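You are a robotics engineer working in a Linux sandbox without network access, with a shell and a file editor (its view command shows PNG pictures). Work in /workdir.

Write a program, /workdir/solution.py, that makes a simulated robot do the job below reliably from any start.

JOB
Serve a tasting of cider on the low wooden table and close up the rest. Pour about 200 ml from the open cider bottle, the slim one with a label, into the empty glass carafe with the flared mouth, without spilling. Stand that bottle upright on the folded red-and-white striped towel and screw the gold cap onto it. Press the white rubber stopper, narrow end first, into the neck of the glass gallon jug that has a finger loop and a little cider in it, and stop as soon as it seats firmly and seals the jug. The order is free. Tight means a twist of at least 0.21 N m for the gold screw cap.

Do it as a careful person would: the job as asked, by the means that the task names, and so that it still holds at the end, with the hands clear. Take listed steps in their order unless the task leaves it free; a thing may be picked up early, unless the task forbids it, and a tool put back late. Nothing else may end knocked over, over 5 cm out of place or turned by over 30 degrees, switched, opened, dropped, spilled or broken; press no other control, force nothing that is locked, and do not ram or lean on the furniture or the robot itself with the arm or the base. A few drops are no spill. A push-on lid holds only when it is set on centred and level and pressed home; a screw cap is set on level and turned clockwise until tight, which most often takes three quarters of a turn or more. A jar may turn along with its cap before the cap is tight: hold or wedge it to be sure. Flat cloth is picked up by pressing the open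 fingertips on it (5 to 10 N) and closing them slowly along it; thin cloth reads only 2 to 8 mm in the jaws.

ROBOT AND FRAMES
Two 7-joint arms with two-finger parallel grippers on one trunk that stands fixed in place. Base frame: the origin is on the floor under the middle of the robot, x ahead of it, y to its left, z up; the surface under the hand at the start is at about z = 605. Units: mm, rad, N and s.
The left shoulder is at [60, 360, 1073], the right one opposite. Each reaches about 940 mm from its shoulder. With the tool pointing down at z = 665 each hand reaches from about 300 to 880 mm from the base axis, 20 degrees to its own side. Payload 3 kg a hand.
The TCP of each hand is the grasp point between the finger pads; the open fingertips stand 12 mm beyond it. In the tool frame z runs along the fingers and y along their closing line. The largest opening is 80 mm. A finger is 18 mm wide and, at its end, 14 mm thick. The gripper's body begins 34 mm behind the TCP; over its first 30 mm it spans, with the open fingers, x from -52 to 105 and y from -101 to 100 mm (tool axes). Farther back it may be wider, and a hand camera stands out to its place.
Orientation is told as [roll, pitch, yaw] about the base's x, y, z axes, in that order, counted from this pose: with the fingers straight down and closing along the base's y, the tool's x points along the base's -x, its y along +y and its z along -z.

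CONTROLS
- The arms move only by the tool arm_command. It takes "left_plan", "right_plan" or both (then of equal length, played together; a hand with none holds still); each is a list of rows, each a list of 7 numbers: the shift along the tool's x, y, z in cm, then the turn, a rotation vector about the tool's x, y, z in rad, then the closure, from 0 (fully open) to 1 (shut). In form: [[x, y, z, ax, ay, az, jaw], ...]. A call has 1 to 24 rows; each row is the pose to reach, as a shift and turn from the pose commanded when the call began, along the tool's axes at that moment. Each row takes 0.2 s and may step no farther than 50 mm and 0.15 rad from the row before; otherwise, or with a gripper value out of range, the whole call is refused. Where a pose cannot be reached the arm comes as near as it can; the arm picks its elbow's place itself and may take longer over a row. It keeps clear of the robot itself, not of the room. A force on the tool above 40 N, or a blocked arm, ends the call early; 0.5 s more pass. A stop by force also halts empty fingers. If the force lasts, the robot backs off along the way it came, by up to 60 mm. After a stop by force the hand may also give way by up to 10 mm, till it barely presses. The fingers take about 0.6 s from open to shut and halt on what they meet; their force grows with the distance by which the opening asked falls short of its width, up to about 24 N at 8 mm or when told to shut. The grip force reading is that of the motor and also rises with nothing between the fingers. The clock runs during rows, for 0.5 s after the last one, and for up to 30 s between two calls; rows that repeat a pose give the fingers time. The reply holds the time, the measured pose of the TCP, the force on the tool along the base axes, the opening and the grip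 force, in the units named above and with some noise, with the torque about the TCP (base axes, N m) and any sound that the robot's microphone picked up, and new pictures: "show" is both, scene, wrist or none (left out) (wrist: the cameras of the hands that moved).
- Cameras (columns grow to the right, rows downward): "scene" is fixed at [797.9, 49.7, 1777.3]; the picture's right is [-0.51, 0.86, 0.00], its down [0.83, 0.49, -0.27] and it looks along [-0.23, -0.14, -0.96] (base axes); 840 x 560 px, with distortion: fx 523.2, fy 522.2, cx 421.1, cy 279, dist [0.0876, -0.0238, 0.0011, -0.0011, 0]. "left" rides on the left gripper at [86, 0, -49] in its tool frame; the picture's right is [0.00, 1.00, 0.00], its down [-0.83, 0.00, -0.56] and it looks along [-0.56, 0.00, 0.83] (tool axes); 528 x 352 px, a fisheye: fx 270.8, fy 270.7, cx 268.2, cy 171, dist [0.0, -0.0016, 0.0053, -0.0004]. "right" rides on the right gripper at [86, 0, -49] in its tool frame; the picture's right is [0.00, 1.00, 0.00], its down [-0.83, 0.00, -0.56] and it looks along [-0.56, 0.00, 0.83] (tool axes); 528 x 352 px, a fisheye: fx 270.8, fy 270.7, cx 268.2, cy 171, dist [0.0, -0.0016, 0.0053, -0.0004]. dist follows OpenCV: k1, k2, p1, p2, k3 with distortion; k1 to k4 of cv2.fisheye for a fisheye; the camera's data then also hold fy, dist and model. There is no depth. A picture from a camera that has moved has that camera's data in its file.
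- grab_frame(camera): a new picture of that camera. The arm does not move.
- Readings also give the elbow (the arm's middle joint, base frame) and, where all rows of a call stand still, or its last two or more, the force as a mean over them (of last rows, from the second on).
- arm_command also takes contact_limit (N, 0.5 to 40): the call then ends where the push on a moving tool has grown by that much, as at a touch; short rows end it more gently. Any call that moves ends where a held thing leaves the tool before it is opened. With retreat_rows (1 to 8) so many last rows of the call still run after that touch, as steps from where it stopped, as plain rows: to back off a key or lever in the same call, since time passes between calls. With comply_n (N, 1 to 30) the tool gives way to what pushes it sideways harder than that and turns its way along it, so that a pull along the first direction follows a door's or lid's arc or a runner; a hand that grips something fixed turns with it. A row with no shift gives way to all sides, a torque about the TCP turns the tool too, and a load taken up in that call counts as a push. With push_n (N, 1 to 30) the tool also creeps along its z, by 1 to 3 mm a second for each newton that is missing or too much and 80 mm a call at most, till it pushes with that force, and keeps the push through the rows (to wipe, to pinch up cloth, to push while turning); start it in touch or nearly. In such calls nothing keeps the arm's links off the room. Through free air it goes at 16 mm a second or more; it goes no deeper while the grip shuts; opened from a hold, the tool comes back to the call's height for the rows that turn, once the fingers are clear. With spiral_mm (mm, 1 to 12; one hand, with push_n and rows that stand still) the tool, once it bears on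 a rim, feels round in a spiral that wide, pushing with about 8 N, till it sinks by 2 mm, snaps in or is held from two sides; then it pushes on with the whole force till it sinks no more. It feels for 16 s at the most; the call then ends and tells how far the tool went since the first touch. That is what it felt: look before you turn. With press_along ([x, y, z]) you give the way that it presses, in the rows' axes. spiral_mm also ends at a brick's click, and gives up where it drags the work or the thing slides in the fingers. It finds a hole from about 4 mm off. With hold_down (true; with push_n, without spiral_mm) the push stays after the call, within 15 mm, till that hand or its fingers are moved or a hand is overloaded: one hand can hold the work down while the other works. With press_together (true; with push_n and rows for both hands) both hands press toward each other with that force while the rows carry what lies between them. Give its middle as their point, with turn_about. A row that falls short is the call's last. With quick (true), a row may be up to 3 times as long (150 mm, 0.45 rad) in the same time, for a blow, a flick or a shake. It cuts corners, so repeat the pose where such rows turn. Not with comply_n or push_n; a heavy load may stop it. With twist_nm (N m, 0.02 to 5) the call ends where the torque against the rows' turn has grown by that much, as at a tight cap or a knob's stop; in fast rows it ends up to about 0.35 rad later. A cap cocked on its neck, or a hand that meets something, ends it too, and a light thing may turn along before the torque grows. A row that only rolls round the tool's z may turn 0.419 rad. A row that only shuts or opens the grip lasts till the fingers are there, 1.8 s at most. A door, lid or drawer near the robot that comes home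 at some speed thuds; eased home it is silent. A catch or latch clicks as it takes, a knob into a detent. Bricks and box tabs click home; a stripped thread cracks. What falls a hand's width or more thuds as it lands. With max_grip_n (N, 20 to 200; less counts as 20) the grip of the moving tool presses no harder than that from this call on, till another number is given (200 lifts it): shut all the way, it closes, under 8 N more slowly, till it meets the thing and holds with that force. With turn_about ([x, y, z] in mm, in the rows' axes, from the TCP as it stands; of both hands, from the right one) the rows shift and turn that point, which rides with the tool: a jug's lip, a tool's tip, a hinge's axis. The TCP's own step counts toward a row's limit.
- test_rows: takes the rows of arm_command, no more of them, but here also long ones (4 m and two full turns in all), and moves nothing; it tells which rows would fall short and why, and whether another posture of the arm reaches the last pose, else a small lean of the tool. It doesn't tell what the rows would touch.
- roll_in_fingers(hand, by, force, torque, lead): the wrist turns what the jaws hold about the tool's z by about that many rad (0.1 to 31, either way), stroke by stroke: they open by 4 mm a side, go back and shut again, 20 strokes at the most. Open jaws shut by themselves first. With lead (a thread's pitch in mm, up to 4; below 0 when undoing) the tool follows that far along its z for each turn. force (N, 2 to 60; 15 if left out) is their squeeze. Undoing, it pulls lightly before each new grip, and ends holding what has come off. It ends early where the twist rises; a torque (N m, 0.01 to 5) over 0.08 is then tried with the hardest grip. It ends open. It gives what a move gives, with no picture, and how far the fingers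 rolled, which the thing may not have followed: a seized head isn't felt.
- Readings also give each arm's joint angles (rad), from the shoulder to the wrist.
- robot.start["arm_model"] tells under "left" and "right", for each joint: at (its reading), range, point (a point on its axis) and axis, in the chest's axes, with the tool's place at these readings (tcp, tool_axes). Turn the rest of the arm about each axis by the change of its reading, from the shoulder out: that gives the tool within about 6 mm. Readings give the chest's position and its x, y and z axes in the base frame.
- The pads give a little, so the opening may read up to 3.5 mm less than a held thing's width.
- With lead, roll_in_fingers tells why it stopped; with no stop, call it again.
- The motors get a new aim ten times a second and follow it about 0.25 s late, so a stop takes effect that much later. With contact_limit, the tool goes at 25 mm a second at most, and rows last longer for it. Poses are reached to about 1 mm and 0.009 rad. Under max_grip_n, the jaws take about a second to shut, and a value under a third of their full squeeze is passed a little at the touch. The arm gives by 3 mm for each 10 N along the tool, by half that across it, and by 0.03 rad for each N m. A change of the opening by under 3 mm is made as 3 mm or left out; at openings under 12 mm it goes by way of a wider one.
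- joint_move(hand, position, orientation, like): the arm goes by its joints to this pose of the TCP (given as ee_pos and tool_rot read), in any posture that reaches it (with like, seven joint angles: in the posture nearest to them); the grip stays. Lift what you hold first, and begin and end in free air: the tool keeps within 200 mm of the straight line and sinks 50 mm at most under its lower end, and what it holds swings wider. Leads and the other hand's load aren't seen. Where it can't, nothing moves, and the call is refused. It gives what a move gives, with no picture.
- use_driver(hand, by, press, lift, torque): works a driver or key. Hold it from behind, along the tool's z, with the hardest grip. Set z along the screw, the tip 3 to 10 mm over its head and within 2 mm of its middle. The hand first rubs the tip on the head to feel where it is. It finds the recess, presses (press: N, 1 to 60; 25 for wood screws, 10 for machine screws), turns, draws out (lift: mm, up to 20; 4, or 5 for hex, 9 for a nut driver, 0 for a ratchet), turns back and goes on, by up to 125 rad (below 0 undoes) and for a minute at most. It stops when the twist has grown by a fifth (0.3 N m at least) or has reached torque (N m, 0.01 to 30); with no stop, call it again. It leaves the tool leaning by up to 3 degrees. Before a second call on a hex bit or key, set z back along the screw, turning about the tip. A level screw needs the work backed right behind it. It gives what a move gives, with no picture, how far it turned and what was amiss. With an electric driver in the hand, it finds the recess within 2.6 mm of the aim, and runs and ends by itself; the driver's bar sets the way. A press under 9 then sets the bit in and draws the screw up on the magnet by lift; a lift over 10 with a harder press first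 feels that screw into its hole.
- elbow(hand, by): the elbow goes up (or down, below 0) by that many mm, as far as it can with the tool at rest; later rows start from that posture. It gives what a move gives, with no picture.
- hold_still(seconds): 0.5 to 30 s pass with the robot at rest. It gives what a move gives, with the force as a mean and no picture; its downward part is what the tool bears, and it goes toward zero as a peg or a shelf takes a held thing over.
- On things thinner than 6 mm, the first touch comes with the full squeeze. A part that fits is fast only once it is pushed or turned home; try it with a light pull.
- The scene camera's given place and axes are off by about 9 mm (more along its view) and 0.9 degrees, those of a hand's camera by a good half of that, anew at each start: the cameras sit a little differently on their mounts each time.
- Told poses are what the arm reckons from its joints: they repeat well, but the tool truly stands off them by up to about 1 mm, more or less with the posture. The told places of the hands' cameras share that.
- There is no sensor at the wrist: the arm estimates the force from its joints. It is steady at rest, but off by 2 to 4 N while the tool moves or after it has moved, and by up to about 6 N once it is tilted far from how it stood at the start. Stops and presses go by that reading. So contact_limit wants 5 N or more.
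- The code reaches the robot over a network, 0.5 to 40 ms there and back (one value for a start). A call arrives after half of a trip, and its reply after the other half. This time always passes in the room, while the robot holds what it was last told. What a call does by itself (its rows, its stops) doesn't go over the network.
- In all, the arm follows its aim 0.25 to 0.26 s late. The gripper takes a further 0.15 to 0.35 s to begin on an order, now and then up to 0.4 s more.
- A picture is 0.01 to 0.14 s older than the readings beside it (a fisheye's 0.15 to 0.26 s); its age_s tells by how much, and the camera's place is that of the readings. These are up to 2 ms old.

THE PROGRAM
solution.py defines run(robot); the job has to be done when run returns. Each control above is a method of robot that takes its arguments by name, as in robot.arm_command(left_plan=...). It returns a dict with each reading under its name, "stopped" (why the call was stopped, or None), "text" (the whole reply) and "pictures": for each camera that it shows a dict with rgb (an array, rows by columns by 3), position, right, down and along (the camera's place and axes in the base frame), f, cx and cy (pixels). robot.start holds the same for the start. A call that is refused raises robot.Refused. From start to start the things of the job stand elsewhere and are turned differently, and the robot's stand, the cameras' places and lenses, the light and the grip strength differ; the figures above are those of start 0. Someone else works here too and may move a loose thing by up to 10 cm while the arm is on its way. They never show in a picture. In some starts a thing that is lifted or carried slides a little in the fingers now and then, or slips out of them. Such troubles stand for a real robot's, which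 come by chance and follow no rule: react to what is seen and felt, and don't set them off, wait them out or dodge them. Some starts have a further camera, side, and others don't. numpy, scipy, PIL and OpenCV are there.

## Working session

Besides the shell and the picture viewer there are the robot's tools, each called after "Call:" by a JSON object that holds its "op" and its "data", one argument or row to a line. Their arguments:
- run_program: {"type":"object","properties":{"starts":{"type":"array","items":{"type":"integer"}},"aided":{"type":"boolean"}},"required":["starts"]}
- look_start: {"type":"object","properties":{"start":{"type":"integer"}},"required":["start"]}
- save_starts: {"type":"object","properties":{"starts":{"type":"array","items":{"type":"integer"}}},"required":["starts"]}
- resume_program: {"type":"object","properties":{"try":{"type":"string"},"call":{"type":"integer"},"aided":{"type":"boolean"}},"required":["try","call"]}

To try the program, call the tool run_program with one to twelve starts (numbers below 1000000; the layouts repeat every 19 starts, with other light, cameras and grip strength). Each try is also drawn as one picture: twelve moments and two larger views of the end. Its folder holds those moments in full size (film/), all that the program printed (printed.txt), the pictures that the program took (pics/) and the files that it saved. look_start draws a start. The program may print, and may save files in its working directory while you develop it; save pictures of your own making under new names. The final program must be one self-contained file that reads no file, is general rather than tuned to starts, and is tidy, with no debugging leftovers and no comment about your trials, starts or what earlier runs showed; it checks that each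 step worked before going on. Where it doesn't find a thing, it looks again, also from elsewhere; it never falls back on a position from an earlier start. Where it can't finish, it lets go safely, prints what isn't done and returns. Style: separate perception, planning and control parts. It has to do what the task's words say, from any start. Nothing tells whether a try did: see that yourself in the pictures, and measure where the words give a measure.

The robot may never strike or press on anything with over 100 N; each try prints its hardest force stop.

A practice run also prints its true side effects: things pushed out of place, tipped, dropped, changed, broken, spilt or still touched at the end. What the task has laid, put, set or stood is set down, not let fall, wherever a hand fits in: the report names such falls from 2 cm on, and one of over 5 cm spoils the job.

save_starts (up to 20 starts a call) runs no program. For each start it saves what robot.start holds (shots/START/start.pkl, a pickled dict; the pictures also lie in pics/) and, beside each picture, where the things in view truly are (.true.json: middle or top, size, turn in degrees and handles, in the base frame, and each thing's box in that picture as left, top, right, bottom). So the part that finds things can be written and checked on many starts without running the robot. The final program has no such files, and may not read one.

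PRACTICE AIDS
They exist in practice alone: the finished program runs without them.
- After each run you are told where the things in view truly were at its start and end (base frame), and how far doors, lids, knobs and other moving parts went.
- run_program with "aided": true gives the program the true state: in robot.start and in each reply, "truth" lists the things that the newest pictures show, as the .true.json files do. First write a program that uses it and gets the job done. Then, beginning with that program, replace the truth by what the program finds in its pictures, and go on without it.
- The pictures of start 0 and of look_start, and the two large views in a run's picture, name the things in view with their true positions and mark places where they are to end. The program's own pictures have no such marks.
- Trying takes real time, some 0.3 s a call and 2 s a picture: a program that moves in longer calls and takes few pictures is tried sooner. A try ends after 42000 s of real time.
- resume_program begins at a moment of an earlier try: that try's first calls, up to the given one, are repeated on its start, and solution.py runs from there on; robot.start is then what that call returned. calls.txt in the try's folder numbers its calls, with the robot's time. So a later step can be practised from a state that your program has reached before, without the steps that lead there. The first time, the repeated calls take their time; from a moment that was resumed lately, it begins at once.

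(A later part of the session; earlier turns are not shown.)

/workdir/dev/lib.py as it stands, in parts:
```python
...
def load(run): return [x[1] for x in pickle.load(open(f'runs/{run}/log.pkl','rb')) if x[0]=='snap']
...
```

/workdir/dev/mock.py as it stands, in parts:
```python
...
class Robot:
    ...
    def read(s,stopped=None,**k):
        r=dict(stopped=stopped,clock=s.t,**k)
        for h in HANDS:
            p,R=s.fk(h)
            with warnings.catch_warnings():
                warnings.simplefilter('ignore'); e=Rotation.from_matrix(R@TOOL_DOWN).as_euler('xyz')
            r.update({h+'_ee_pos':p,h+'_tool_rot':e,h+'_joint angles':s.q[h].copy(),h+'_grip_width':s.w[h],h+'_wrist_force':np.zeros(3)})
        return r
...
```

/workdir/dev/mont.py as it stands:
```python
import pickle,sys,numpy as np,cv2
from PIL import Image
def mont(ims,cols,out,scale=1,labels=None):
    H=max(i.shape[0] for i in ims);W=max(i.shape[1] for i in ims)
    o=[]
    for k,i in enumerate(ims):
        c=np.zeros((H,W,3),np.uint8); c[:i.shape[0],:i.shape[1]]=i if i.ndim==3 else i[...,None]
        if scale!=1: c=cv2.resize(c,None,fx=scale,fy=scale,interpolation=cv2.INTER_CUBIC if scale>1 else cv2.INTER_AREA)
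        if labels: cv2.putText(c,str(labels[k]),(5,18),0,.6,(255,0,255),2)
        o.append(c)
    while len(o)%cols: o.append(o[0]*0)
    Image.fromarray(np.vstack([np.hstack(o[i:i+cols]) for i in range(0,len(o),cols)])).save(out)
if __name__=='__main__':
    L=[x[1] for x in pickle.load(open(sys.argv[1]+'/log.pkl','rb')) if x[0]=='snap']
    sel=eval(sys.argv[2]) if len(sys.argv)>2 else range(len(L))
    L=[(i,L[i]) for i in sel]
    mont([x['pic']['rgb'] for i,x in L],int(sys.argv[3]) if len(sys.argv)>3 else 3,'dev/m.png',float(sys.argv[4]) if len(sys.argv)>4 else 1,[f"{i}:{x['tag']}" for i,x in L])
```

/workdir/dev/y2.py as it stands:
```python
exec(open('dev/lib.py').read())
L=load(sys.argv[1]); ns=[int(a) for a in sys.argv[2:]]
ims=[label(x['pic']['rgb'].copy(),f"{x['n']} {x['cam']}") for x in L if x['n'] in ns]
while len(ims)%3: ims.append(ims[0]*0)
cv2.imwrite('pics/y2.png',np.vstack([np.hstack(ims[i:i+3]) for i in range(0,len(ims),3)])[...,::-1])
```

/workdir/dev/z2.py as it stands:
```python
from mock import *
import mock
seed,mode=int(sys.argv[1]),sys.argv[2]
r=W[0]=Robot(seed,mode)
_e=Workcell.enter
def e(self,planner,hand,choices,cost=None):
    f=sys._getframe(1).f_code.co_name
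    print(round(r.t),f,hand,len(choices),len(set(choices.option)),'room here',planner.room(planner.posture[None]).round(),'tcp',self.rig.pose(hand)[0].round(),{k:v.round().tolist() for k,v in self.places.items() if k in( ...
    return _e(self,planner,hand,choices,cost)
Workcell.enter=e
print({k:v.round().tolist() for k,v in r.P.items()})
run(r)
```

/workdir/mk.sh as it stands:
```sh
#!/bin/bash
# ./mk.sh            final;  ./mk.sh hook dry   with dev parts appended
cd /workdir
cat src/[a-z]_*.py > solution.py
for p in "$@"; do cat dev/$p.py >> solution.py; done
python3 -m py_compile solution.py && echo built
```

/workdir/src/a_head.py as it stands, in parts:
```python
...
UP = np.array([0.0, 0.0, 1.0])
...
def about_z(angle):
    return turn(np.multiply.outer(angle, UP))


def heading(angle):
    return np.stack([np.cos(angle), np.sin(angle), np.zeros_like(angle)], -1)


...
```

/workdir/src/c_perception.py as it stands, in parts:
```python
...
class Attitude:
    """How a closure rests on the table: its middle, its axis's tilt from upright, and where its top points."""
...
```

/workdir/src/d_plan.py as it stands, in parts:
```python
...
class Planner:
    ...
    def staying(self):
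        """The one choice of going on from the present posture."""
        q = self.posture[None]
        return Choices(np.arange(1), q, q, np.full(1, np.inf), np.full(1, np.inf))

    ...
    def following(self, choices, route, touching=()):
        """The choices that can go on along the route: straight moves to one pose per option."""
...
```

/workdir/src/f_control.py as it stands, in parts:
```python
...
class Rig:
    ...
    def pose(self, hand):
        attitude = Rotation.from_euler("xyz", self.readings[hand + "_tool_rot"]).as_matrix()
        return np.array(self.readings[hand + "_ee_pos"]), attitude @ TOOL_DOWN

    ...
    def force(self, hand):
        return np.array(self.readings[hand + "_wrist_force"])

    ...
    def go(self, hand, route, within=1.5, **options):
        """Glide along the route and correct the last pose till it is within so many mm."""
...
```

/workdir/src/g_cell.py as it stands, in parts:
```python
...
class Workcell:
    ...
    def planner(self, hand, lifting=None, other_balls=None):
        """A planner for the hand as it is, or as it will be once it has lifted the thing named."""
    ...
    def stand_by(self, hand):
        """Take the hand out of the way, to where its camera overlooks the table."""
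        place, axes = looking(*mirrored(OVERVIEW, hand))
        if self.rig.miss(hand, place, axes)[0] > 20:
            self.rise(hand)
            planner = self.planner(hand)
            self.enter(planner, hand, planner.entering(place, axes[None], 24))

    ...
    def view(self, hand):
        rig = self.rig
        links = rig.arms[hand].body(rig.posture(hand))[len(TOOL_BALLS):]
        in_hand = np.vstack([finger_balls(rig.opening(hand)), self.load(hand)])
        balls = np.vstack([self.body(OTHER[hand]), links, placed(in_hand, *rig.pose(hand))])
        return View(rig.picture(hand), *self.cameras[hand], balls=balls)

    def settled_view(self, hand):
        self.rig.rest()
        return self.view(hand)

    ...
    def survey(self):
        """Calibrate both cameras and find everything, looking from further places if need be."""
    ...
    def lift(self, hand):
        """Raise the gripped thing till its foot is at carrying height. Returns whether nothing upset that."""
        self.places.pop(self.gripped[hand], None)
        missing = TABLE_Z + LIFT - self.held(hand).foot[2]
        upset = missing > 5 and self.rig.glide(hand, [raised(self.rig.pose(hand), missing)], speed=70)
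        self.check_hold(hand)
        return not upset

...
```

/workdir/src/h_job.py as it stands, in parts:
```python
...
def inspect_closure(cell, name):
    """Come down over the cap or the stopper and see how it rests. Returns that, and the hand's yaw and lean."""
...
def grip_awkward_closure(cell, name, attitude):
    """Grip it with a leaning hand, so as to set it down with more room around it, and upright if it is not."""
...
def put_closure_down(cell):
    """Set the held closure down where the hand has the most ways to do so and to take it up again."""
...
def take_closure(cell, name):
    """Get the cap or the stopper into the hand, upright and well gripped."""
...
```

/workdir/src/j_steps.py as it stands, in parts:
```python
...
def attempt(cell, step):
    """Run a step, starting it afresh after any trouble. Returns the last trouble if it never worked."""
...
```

```bash
cd /workdir && for s in 454 484; do OMP_NUM_THREADS=1 python3 dev/z2.py $s rmso | head -20 | cut -c1-220; done
```

```text
{'carboy': [919.0, -119.0], 'jug': [391.0, -299.0], 'carafe': [528.0, -114.0], 'bottle': [549.0, 239.0], 'towel': [800.0, 139.0], 'stopper': [380.0, -131.0], 'cap': [400.0, 29.0]}
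49 stand_by left 23 1 room here [257.] tcp [ 400.  480. 1150.] {'stopper': [380.0, -131.0], 'cap': [400.0, 29.0]}
52 inspect_closure right 47 14 room here [226.] tcp [ 400. -480. 1150.] {'stopper': [380.0, -131.0], 'cap': [400.0, 29.0]}
Starting afresh: the stopper did not stay in place.
55 look_at right 409 128 room here [105.] tcp [ 380. -131. 1000.] {'stopper': [380.0, -131.0], 'cap': [400.0, 29.0]}
62 inspect_closure right 10 4 room here [73.] tcp [ 229.   -4. 1000.] {'stopper': [431.0, -121.0], 'cap': [400.0, 29.0]}
79 grip_awkward_closure right 10 4 room here [109.] tcp [ 431. -121. 1000.] {'stopper': [431.0, -121.0], 'cap': [400.0, 29.0]}
93 put_closure_down right 54 16 room here [109.] tcp [ 431. -121. 1000.] {'cap': [400.0, 29.0]}
111 inspect_closure right 450 114 room here [75.] tcp [ 380.  130. 1000.] {'cap': [400.0, 29.0], 'stopper': [380.0, 130.0]}
Starting afresh: the stopper is not where it was.
121 look_at right 452 120 room here [74.] tcp [ 380.  130. 1000.] {'cap': [400.0, 29.0], 'stopper': [380.0, 130.0]}
124 look_at right 425 119 room here [138.] tcp [ 414.  -64. 1000.] {'cap': [400.0, 29.0], 'stopper': [380.0, 130.0]}
133 look_at right 410 113 room here [50.] tcp [ 186.  164. 1000.] {'cap': [400.0, 29.0], 'stopper': [380.0, 130.0]}
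145 look_at right 439 120 room here [44.] tcp [ 574.  164. 1000.] {'cap': [400.0, 29.0], 'stopper': [380.0, 130.0]}
152 inspect_closure right 0 0 room here [47.] tcp [ 282.  301. 1000.] {'cap': [400.0, 29.0], 'stopper': [462.0, -136.0]}
Starting afresh: the right arm has no free way to its work.
152 inspect_closure right 0 0 room here [47.] tcp [ 282.  301. 1000.] {'cap': [400.0, 29.0], 'stopper': [462.0, -136.0]}
Starting afresh: the right arm has no free way to its work.
152 inspect_closure right 0 0 room here [47.] tcp [ 282.  301. 1000.] {'cap': [400.0, 29.0], 'stopper': [462.0, -136.0]}
Starting afresh: the right arm has no free way to its work.
{'carboy': [920.0, -168.0], 'jug': [466.0, -306.0], 'carafe': [611.0, -23.0], 'bottle': [445.0, 223.0], 'towel': [707.0, 220.0], 'stopper': [382.0, -180.0], 'cap': [402.0, -22.0]}
48 stand_by left 23 1 room here [266.] tcp [ 400.  480. 1150.] {'stopper': [382.0, -180.0], 'cap': [402.0, -22.0]}
52 inspect_closure right 51 13 room here [230.] tcp [ 400. -480. 1150.] {'stopper': [382.0, -180.0], 'cap': [402.0, -22.0]}
64 grip_awkward_closure right 49 14 room here [101.] tcp [ 382. -180. 1000.] {'stopper': [382.0, -180.0], 'cap': [402.0, -22.0]}
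78 put_closure_down right 27 8 room here [95.] tcp [ 382. -180. 1000.] {'cap': [402.0, -22.0]}
96 inspect_closure right 204 68 room here [54.] tcp [ 695. -275. 1000.] {'cap': [402.0, -22.0], 'stopper': [695.0, -275.0]}
Starting afresh: the stopper did not stay in place.
102 look_at right 484 125 room here [81.] tcp [ 695. -275. 1000.] {'cap': [402.0, -22.0], 'stopper': [695.0, -275.0]}
106 inspect_closure right 210 73 room here [94.] tcp [ 568. -124. 1000.] {'cap': [402.0, -22.0], 'stopper': [698.0, -263.0]}
Starting afresh: the stopper slipped out of the fingers.
126 look_at right 475 122 room here [75.] tcp [ 698. -263. 1000.] {'cap': [402.0, -22.0], 'stopper': [698.0, -263.0]}
130 inspect_closure right 120 48 room here [108.] tcp [ 572. -112. 1000.] {'cap': [402.0, -22.0], 'stopper': [706.0, -249.0]}
151 find_rim right 98 21 room here [79.] tcp [ 706. -249. 1000.] {'cap': [402.0, -22.0]}
Starting afresh: the stopper was not felt in the neck.
185 look_at right 393 112 room here [56.] tcp [ 466. -306. 1000.] {'cap': [402.0, -22.0]}
192 inspect_closure right 0 0 room here [67.] tcp [ 762.   24. 1000.] {'cap': [402.0, -22.0], 'stopper': [466.0, -306.0]}
Starting afresh: the right arm has no free way to its work.
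192 inspect_closure right 0 0 room here [67.] tcp [ 762.   24. 1000.] {'cap': [402.0, -22.0], 'stopper': [466.0, -306.0]}
Starting afresh: the right arm has no free way to its work.
192 inspect_closure right 0 0 room here [67.] tcp [ 762.   24. 1000.] {'cap': [402.0, -22.0], 'stopper': [466.0, -306.0]}
```

```bash
cd /workdir && python3 - <<'EOF'
exec(open('dev/lib.py').read())
L=load('019_start115')
for x in L:
    if x['n'] in (69,319): print(x['n'],[t for t in x['truth'] if 'bung' in t['name'] and 'jug' not in t['name'] or 'cap' in t['name']])
EOF
python3 dev/y2.py 019_start115 66 69 319
```

```text
69 [{'name': 'rubber bung', 'centre': [409.0, -108.0, 624.0], 'size': [40.0, 39.0, 34.0], 'yaw': -131.0, 'tilt': 86, 'foot_top_z': [595.0, 652.0]}, {'name': 'gold screw cap', 'centre': [450.0, 30.0, 613.0], 'size': [32.0, 32.0, 16.0], 'yaw': -90.0, 'tilt': 0, 'foot_top_z': [605.0, 621.0]}]
319 [{'name': 'gold screw cap', 'centre': [450.0, 30.0, 613.0], 'size': [32.0, 32.0, 16.0], 'yaw': -90.0, 'tilt': 0, 'foot_top_z': [605.0, 621.0]}, {'name': 'rubber bung', 'centre': [822.0, -161.0, 622.0], 'size': [40.0, 39.0, 34.0], 'yaw': -54.0, 'tilt': 0, 'foot_top_z': [605.0, 638.0]}]
```

View /workdir/pics/y2.png

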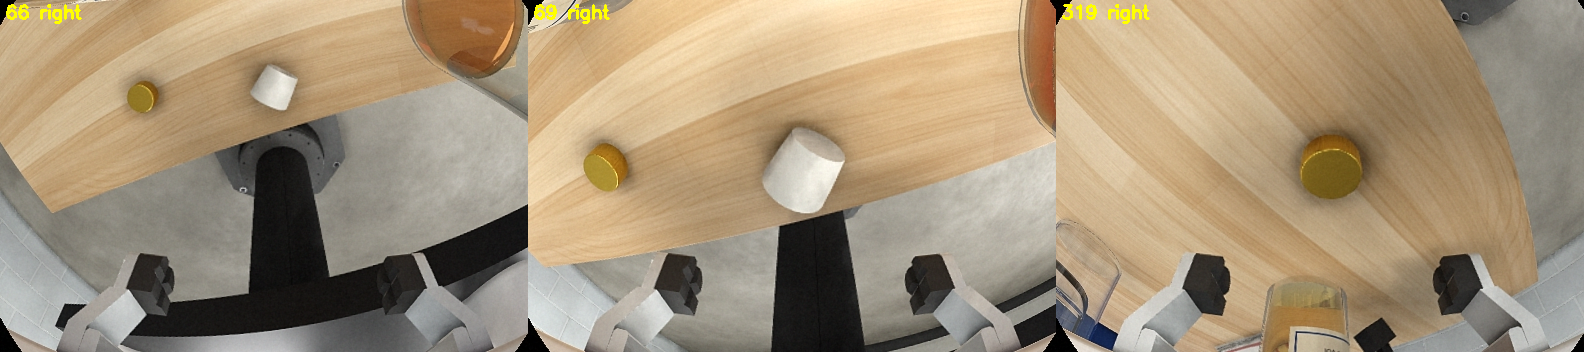

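```bash
cd /workdir && cat > dev/tip.py <<'EOF'
AX={'cap':UP.copy(),'stopper':UP.copy()}
_gc=grip_closure
def grip_closure(cell,name,grasp,leeway):
    _gc(cell,name,grasp,leeway); CTX['ax']=cell.rig.pose('right')[1].T@AX[name]
_lg=Workcell.let_go
def let_go(self,hand):
    n=self.gripped[hand]
    if hand=='right':
        AX[n]=self.rig.pose('right')[1]@CTX['ax']; self.view('right'); say('release',n,AX[n],self.rig.pose('right')[0],self.rig.force('right'))
    _lg(self,hand)
    if hand=='right': self.view('right')
Workcell.let_go=let_go
_ca=closure_attitude
def closure_attitude(views,name,foot):
    a=_ca(views,name,foot); t=[t for t in LOG[-1][1]['truth'] if SHORT.get(t['name'])==name][0]
    if t['tilt']>135: AX[name]=-UP; a.tilt=np.pi if name=='cap' else a.tilt
    elif t['tilt']<45: AX[name]=UP.copy(); a.tilt=0. if name=='cap' else a.tilt
    else:
        if name=='cap' and heading(a.bearing)@AX[name]<0: a.bearing+=np.pi
        AX[name]=heading(a.bearing)*np.sin(a.tilt)+UP*np.cos(a.tilt)
    LOG[-1][1]['ax']=AX[name].copy(); say('truth',t['centre'],t['tilt'],t['yaw'],AX[name]); return a
def gallery(cell,name):
    rig=cell.rig; pose=rig.pose('right')
    if name!='cap': return
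    for sgn in (1,-1):
        for k in (1,2):
            pl=cell.planner('right'); goal=(pose[0],about_z(sgn*k*.9)@pose[1])
            if not len(pl.following(pl.staying(),[goal])): break
            rig.go('right',[goal],within=6,spin=.7); cell.settled_view('right'); LOG[-1][1]['ax']=AX[name].copy()
        rig.go('right',[pose],within=6,spin=.7)
def _run(robot):
    cell=Workcell(robot); cell.survey(); cell.stand_by('left')
    for name in ('cap','stopper'):
        for k in range(2):
            a=inspect_closure(cell,name)[0]
            if k: gallery(cell,name)
            grip_awkward_closure(cell,name,Attitude(a.middle,np.pi-a.tilt if a.tilt in(0,np.pi) else a.tilt,a.bearing+np.pi,1)); cell.lift('right'); put_closure_down(cell)
        inspect_closure(cell,name); gallery(cell,name)
        t=attempt(cell,lambda c:take_closure(c,name)); say('RECOVERED',name,t); cell.view('right')
        put_closure_down(cell)
EOF
./mk.sh hook tip
```

```text
built
```

Call:
{"op": "run_program", "data": {
  "starts": [105,108],
  "aided": true
}}

```text
start 105: the program ran to its end; ended at 138 s after 76 calls; force stops 0; side effects: none; picture: runs/024_start105/film.png
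truly, at the start (base frame, mm): dry cider bottle middle [468.0, 199.0, 745.0], turned -60.0 degrees; carafe middle [572.0, 57.0, 730.0], turned 96.0 degrees; folded tea towel middle [786.0, 260.0, 613.0], turned 78.0 degrees; gallon jug with bung middle [614.0, -291.0, 757.0], turned -117.0 degrees
truly, at the end (base frame, mm): 
 614. -291.  757.] tilt 0 [605.0, 910.0] tcp [ 580.  324. 1092.] [ 400. -480. 1150.] view<settled_view<sweep<survey
[  51.2 #33] survey {'carboy': [968.5, -67.2], 'jug': [614.8, -291.2], 'carafe': [571.5, 56.0], 'bottle': [467.5, 197.5], 'towel': [782.0, 256.0], 'stopper': [430.0, -82.5], 'cap': [450.0, 80.0]} cpu 21.2
[  81.1 #41] TRUE cap None -> [450.  80. 613.] tilt 0 [605.0, 621.0] tcp [ 557.  345. 1124.] [ 450.   80. 1000.] view<review<inspect_closure
[  81.1 #41] TRUE stopper None -> [430. -80. 622.] tilt 0 [605.0, 638.0] tcp [ 557.  345. 1124.] [ 450.   80. 1000.] view<review<inspect_closure
[  84.7 #45] confirm ('cap', array([447. ,  79.5]), np.float32(1.0)) cpu 0.0
[  84.7 #45] closure_attitude ('cap', array([449.  ,  79.5 , 612.75]), array([ 0., -8.]), 0.73) cpu 0.2
[  84.7 #45] truth [450.0, 80.0, 613.0] 0 -90.0 [0. 0. 1.]
[  88.0 #48] confirm ('cap', array([448.5,  79. ]), np.float32(1.02)) cpu 0.0
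[  88.0 #48] closure_attitude ('cap', array([450.  ,  80.  , 612.75]), array([180., -11.]), 0.72) cpu 0.2
[  88.0 #48] truth [450.0, 80.0, 613.0] 0 -90.0 [0. 0. 1.]
[ 108.8 #58] take_hold ('cap', True, 31.5, 34.4, array([449.7,  80.7, 622. ])) cpu 0.0
[ 110.5 #60] TRUE hold cap [3.5 0.9 8.3] tilt 0 z [651.0, 667.0]
[ 110.5 #60] slide_of_closure ('cap', np.float64(6.2)) cpu 0.0
[ 125.8 #65] arm_command glide<lower<put_closure_down STOP stopped in row 17 (right hand): the force on the tool changed by as much as was asked; the HEARD None [ 557.   345.2 1124.1] [ 426.  -229.8  624. ] {}
[ 127.0 #66] arm_command glide<lower<put_closure_down STOP stopped in row 3 (right hand): the force on the tool changed by as much as was asked; the  HEARD None [ 557.   345.1 1124.1] [ 425.7 -229.8  623.8] {}
[ 127.0 #66] lower (True, array([ 425.7, -229.8,  623.8])) cpu 0.0
[ 127.0 #67] release cap [0.33 0.92 0.2 ] [ 425.7 -229.8  623.8] [ 0.3 -0.4  2.5]
[ 130.6 #70] put_closure_down  cpu 1.5
[ 138.4 #76] seems_moved cap cpu 0.1
Traceback (most recent call last):
  File "solution.py", line 2063, in run
    try: _run(robot)
         ~~~~^^^^^^^
  File "solution.py", line 2101, in _run
    a=inspect_closure(cell,name)[0]
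      ~~~~~~~~~~~~~~~^^^^^^^^^^^
  File "solution.py", line 1467, in inspect_closure
    cell.review(*cell.free_hands())
    ~~~~~~~~~~~^^^^^^^^^^^^^^^^^^^^
  File "solution.py", line 1346, in review
    raise Trouble(f"the {' and the '.join(sorted(self.doubted))} did not stay in place")
<run_path>.Trouble: the cap did not stay in place
[ 138.4 #76] END

start 108: the program ran to its end; ended at 135 s after 76 calls; force stops 0; side effects: none; picture: runs/024_start108/film.png
truly, at the start (base frame, mm): dry cider bottle middle [419.0, 205.0, 745.0], turned 73.0 degrees; carafe middle [578.0, 87.0, 730.0], turned 25.0 degrees; folded tea towel middle [702.0, 287.0, 613.0], turned -39.0 degrees; gallon jug with bung middle [547.0, -111.0, 757.0], turned -20.0 degrees; receiving carboy middle [917.0, -68.0, 819.0], turned -63.0 degrees
truly, at the end (base frame, mm): dry cider bottle middle [419.0, 205.0, 745.0], turned 73.0 degrees; carafe middle [578.0, 87.0, 730.0], turned 25.0 degrees; folded tea towel middle [702.0, 287.0, 613.0], turned -39.0 degrees; gallon jug with bung middle [547.0, -111.0, 757.0], turned -20.0 degrees; gold screw cap middle [451.0, -285.0, 613.0], turned 45.0 degrees; rubber bung middle [380.0, -80.0, 622.0], turned -90.0 degrees
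 'jug': [547.8, -112.0], 'carafe': [578.0, 86.5], 'bottle': [419.5, 205.0], 'towel': [702.0, 284.0], 'stopper': [377.5, -80.0], 'cap': [400.0, 80.0]} cpu 21.8
[  78.2 #39] TRUE cap None -> [400.  80. 613.] tilt 0 [605.0, 621.0] tcp [ 557.  345. 1124.] [ 400.   80. 1000.] view<review<inspect_closure
[  78.2 #39] TRUE stopper None -> [380. -80. 622.] tilt 0 [605.0, 638.0] tcp [ 557.  345. 1124.] [ 400.   80. 1000.] view<review<inspect_closure
[  81.7 #43] confirm ('cap', array([402.,  82.]), np.float32(0.99)) cpu 0.0
[  81.7 #43] closure_attitude ('cap', array([400.5 ,  80.5 , 612.75]), array([0., 8.]), 0.72) cpu 0.2
[  81.7 #43] truth [400.0, 80.0, 613.0] 0 -90.0 [0. 0. 1.]
[  85.0 #46] confirm ('cap', array([402.5,  82.5]), np.float32(1.02)) cpu 0.0
[  85.0 #46] closure_attitude ('cap', array([400.5 ,  80.5 , 612.75]), array([0., 0.]), 0.74) cpu 0.2
[  85.0 #46] truth [400.0, 80.0, 613.0] 0 -90.0 [0. 0. 1.]
[ 103.3 #56] take_hold ('cap', True, 31.5, 23.2, array([401.1,  80. , 621. ])) cpu 0.0
[ 105.0 #58] TRUE hold cap [ 1.8 -0.3  8.3] tilt 0 z [652.0, 669.0]
[ 105.0 #58] slide_of_closure ('cap', np.float64(-3.8)) cpu 0.0
[ 122.8 #65] arm_command glide<lower<put_closure_down STOP stopped in row 17 (right hand): the force on the tool changed by as much as was asked; the HEARD None [ 556.7  345.1 1123.6] [ 425.8 -275.3  624.3] {}
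[ 124.0 #66] arm_command glide<lower<put_closure_down STOP stopped in row 3 (right hand): the force on the tool changed by as much as was asked; the  HEARD None [ 556.8  345.1 1123.6] [ 424.6 -275.2  624.3] {}
[ 124.0 #66] lower (True, array([ 424.6, -275.2,  624.3])) cpu 0.0
[ 124.0 #67] release cap [ 0.75 -0.63  0.19] [ 424.6 -275.2  624.3] [-0.4 -0.1  1.3]
[ 125.9 #69] TRUE cap [ 419. -270.  623.] -> [ 451. -285.  613.] tilt 180 [605.0, 621.0] tcp [ 557.  345. 1124.] [ 424. -275.  624.] view<let_go<put_closure_down
[ 127.8 #70] put_closure_down  cpu 1.5
[ 134.9 #76] seems_moved cap cpu 0.0
Traceback (most recent call last):
  File "solution.py", line 2063, in run
    try: _run(robot)
         ~~~~^^^^^^^
  File "solution.py", line 2101, in _run
    a=inspect_closure(cell,name)[0]
      ~~~~~~~~~~~~~~~^^^^^^^^^^^
  File "solution.py", line 1467, in inspect_closure
    cell.review(*cell.free_hands())
    ~~~~~~~~~~~^^^^^^^^^^^^^^^^^^^^
  File "solution.py", line 1346, in review
    raise Trouble(f"the {' and the '.join(sorted(self.doubted))} did not stay in place")
<run_path>.Trouble: the cap did not stay in place
[ 134.9 #76] END
```

```bash
cd /workdir && ls && ls src dev runs | head -150 && wc -l src/* && cat mk.sh
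```

```text
__pycache__
dev
mk.sh
pics
runs
shots
solution.py
src
start0
dev:
P0.pkl
P0_old.pkl
P1.pkl
P1_old.pkl
acc.pkl
base.py
cal.pkl
calib.py
cam.py
det.pkl
det.py
dry.py
ed.py
exp1.py
exp2.py
exp3.py
exp4.py
exp5.py
exp6.py
exp_common.py
fing.pkl
fing.py
flow.npy
hook.py
kin.py
lib.py
m.png
m2.png
mk2.sh
mock.py
mont.py
own.pkl
plan0.py
runs
scene0.png
scene1.png
scene2.png
scene3.png
scene4.png
sheet.py
shots
side.pkl
solution_019.py
src_019
st.sh
stick.py
t1.py
t10.py
t11.py
t12.py
t13.py
t14.py
t15.py
t2.py
t3.py
t4.py
t5.py
t6.py
t7.py
t8.py
t9.py
tip.py
towel.pkl
u1.py
u2.py
u3.py
u4.py
u5.py
u5b.py
u6.py
u7.py
u8.py
u9.py
v1.py
v2.py
v3.py
v4.py
v5.py
v6.py
v7.py
v8.py
v9.py
w1.py
w2.py
wt.pkl
x1.py
x2.py
x3.py
x4.py
y1.py
y2.py
y3.py
y4.py
y5.py
y6.py
y7.py
y8.py
y9.py
z1.py
z2.py
z3.py
z4.py

runs:
002_start1
003_start2
003_start4
004_start2
004_start4
005_start0
005_start1
005_start10
005_start11
005_start12
005_start13
005_start3
005_start5
005_start6
005_start7
005_start8
005_start9
006_start14
006_start15
006_start16
006_start17
006_start18
007_start16
008_start16
009_start16
010_start16
011_start16
012_start16
013_start16
014_start16
015_start16
016_start16
017_start16
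018_start100
018_start101
018_start102
018_start103
019_start104
019_start105
019_start106
019_start107
019_start108
019_start109
019_start110
019_start111
  104 src/a_head.py
  112 src/b_shapes.py
  456 src/c_perception.py
  246 src/d_plan.py
  137 src/e_moves.py
  120 src/f_control.py
  264 src/g_cell.py
  246 src/h_job.py
  129 src/i_pour.py
  175 src/j_steps.py
 1989 total
#!/bin/bash
# ./mk.sh            final;  ./mk.sh hook dry   with dev parts appended
cd /workdir
cat src/[a-z]_*.py > solution.py
for p in "$@"; do cat dev/$p.py >> solution.py; done
python3 -m py_compile solution.py && echo built
```

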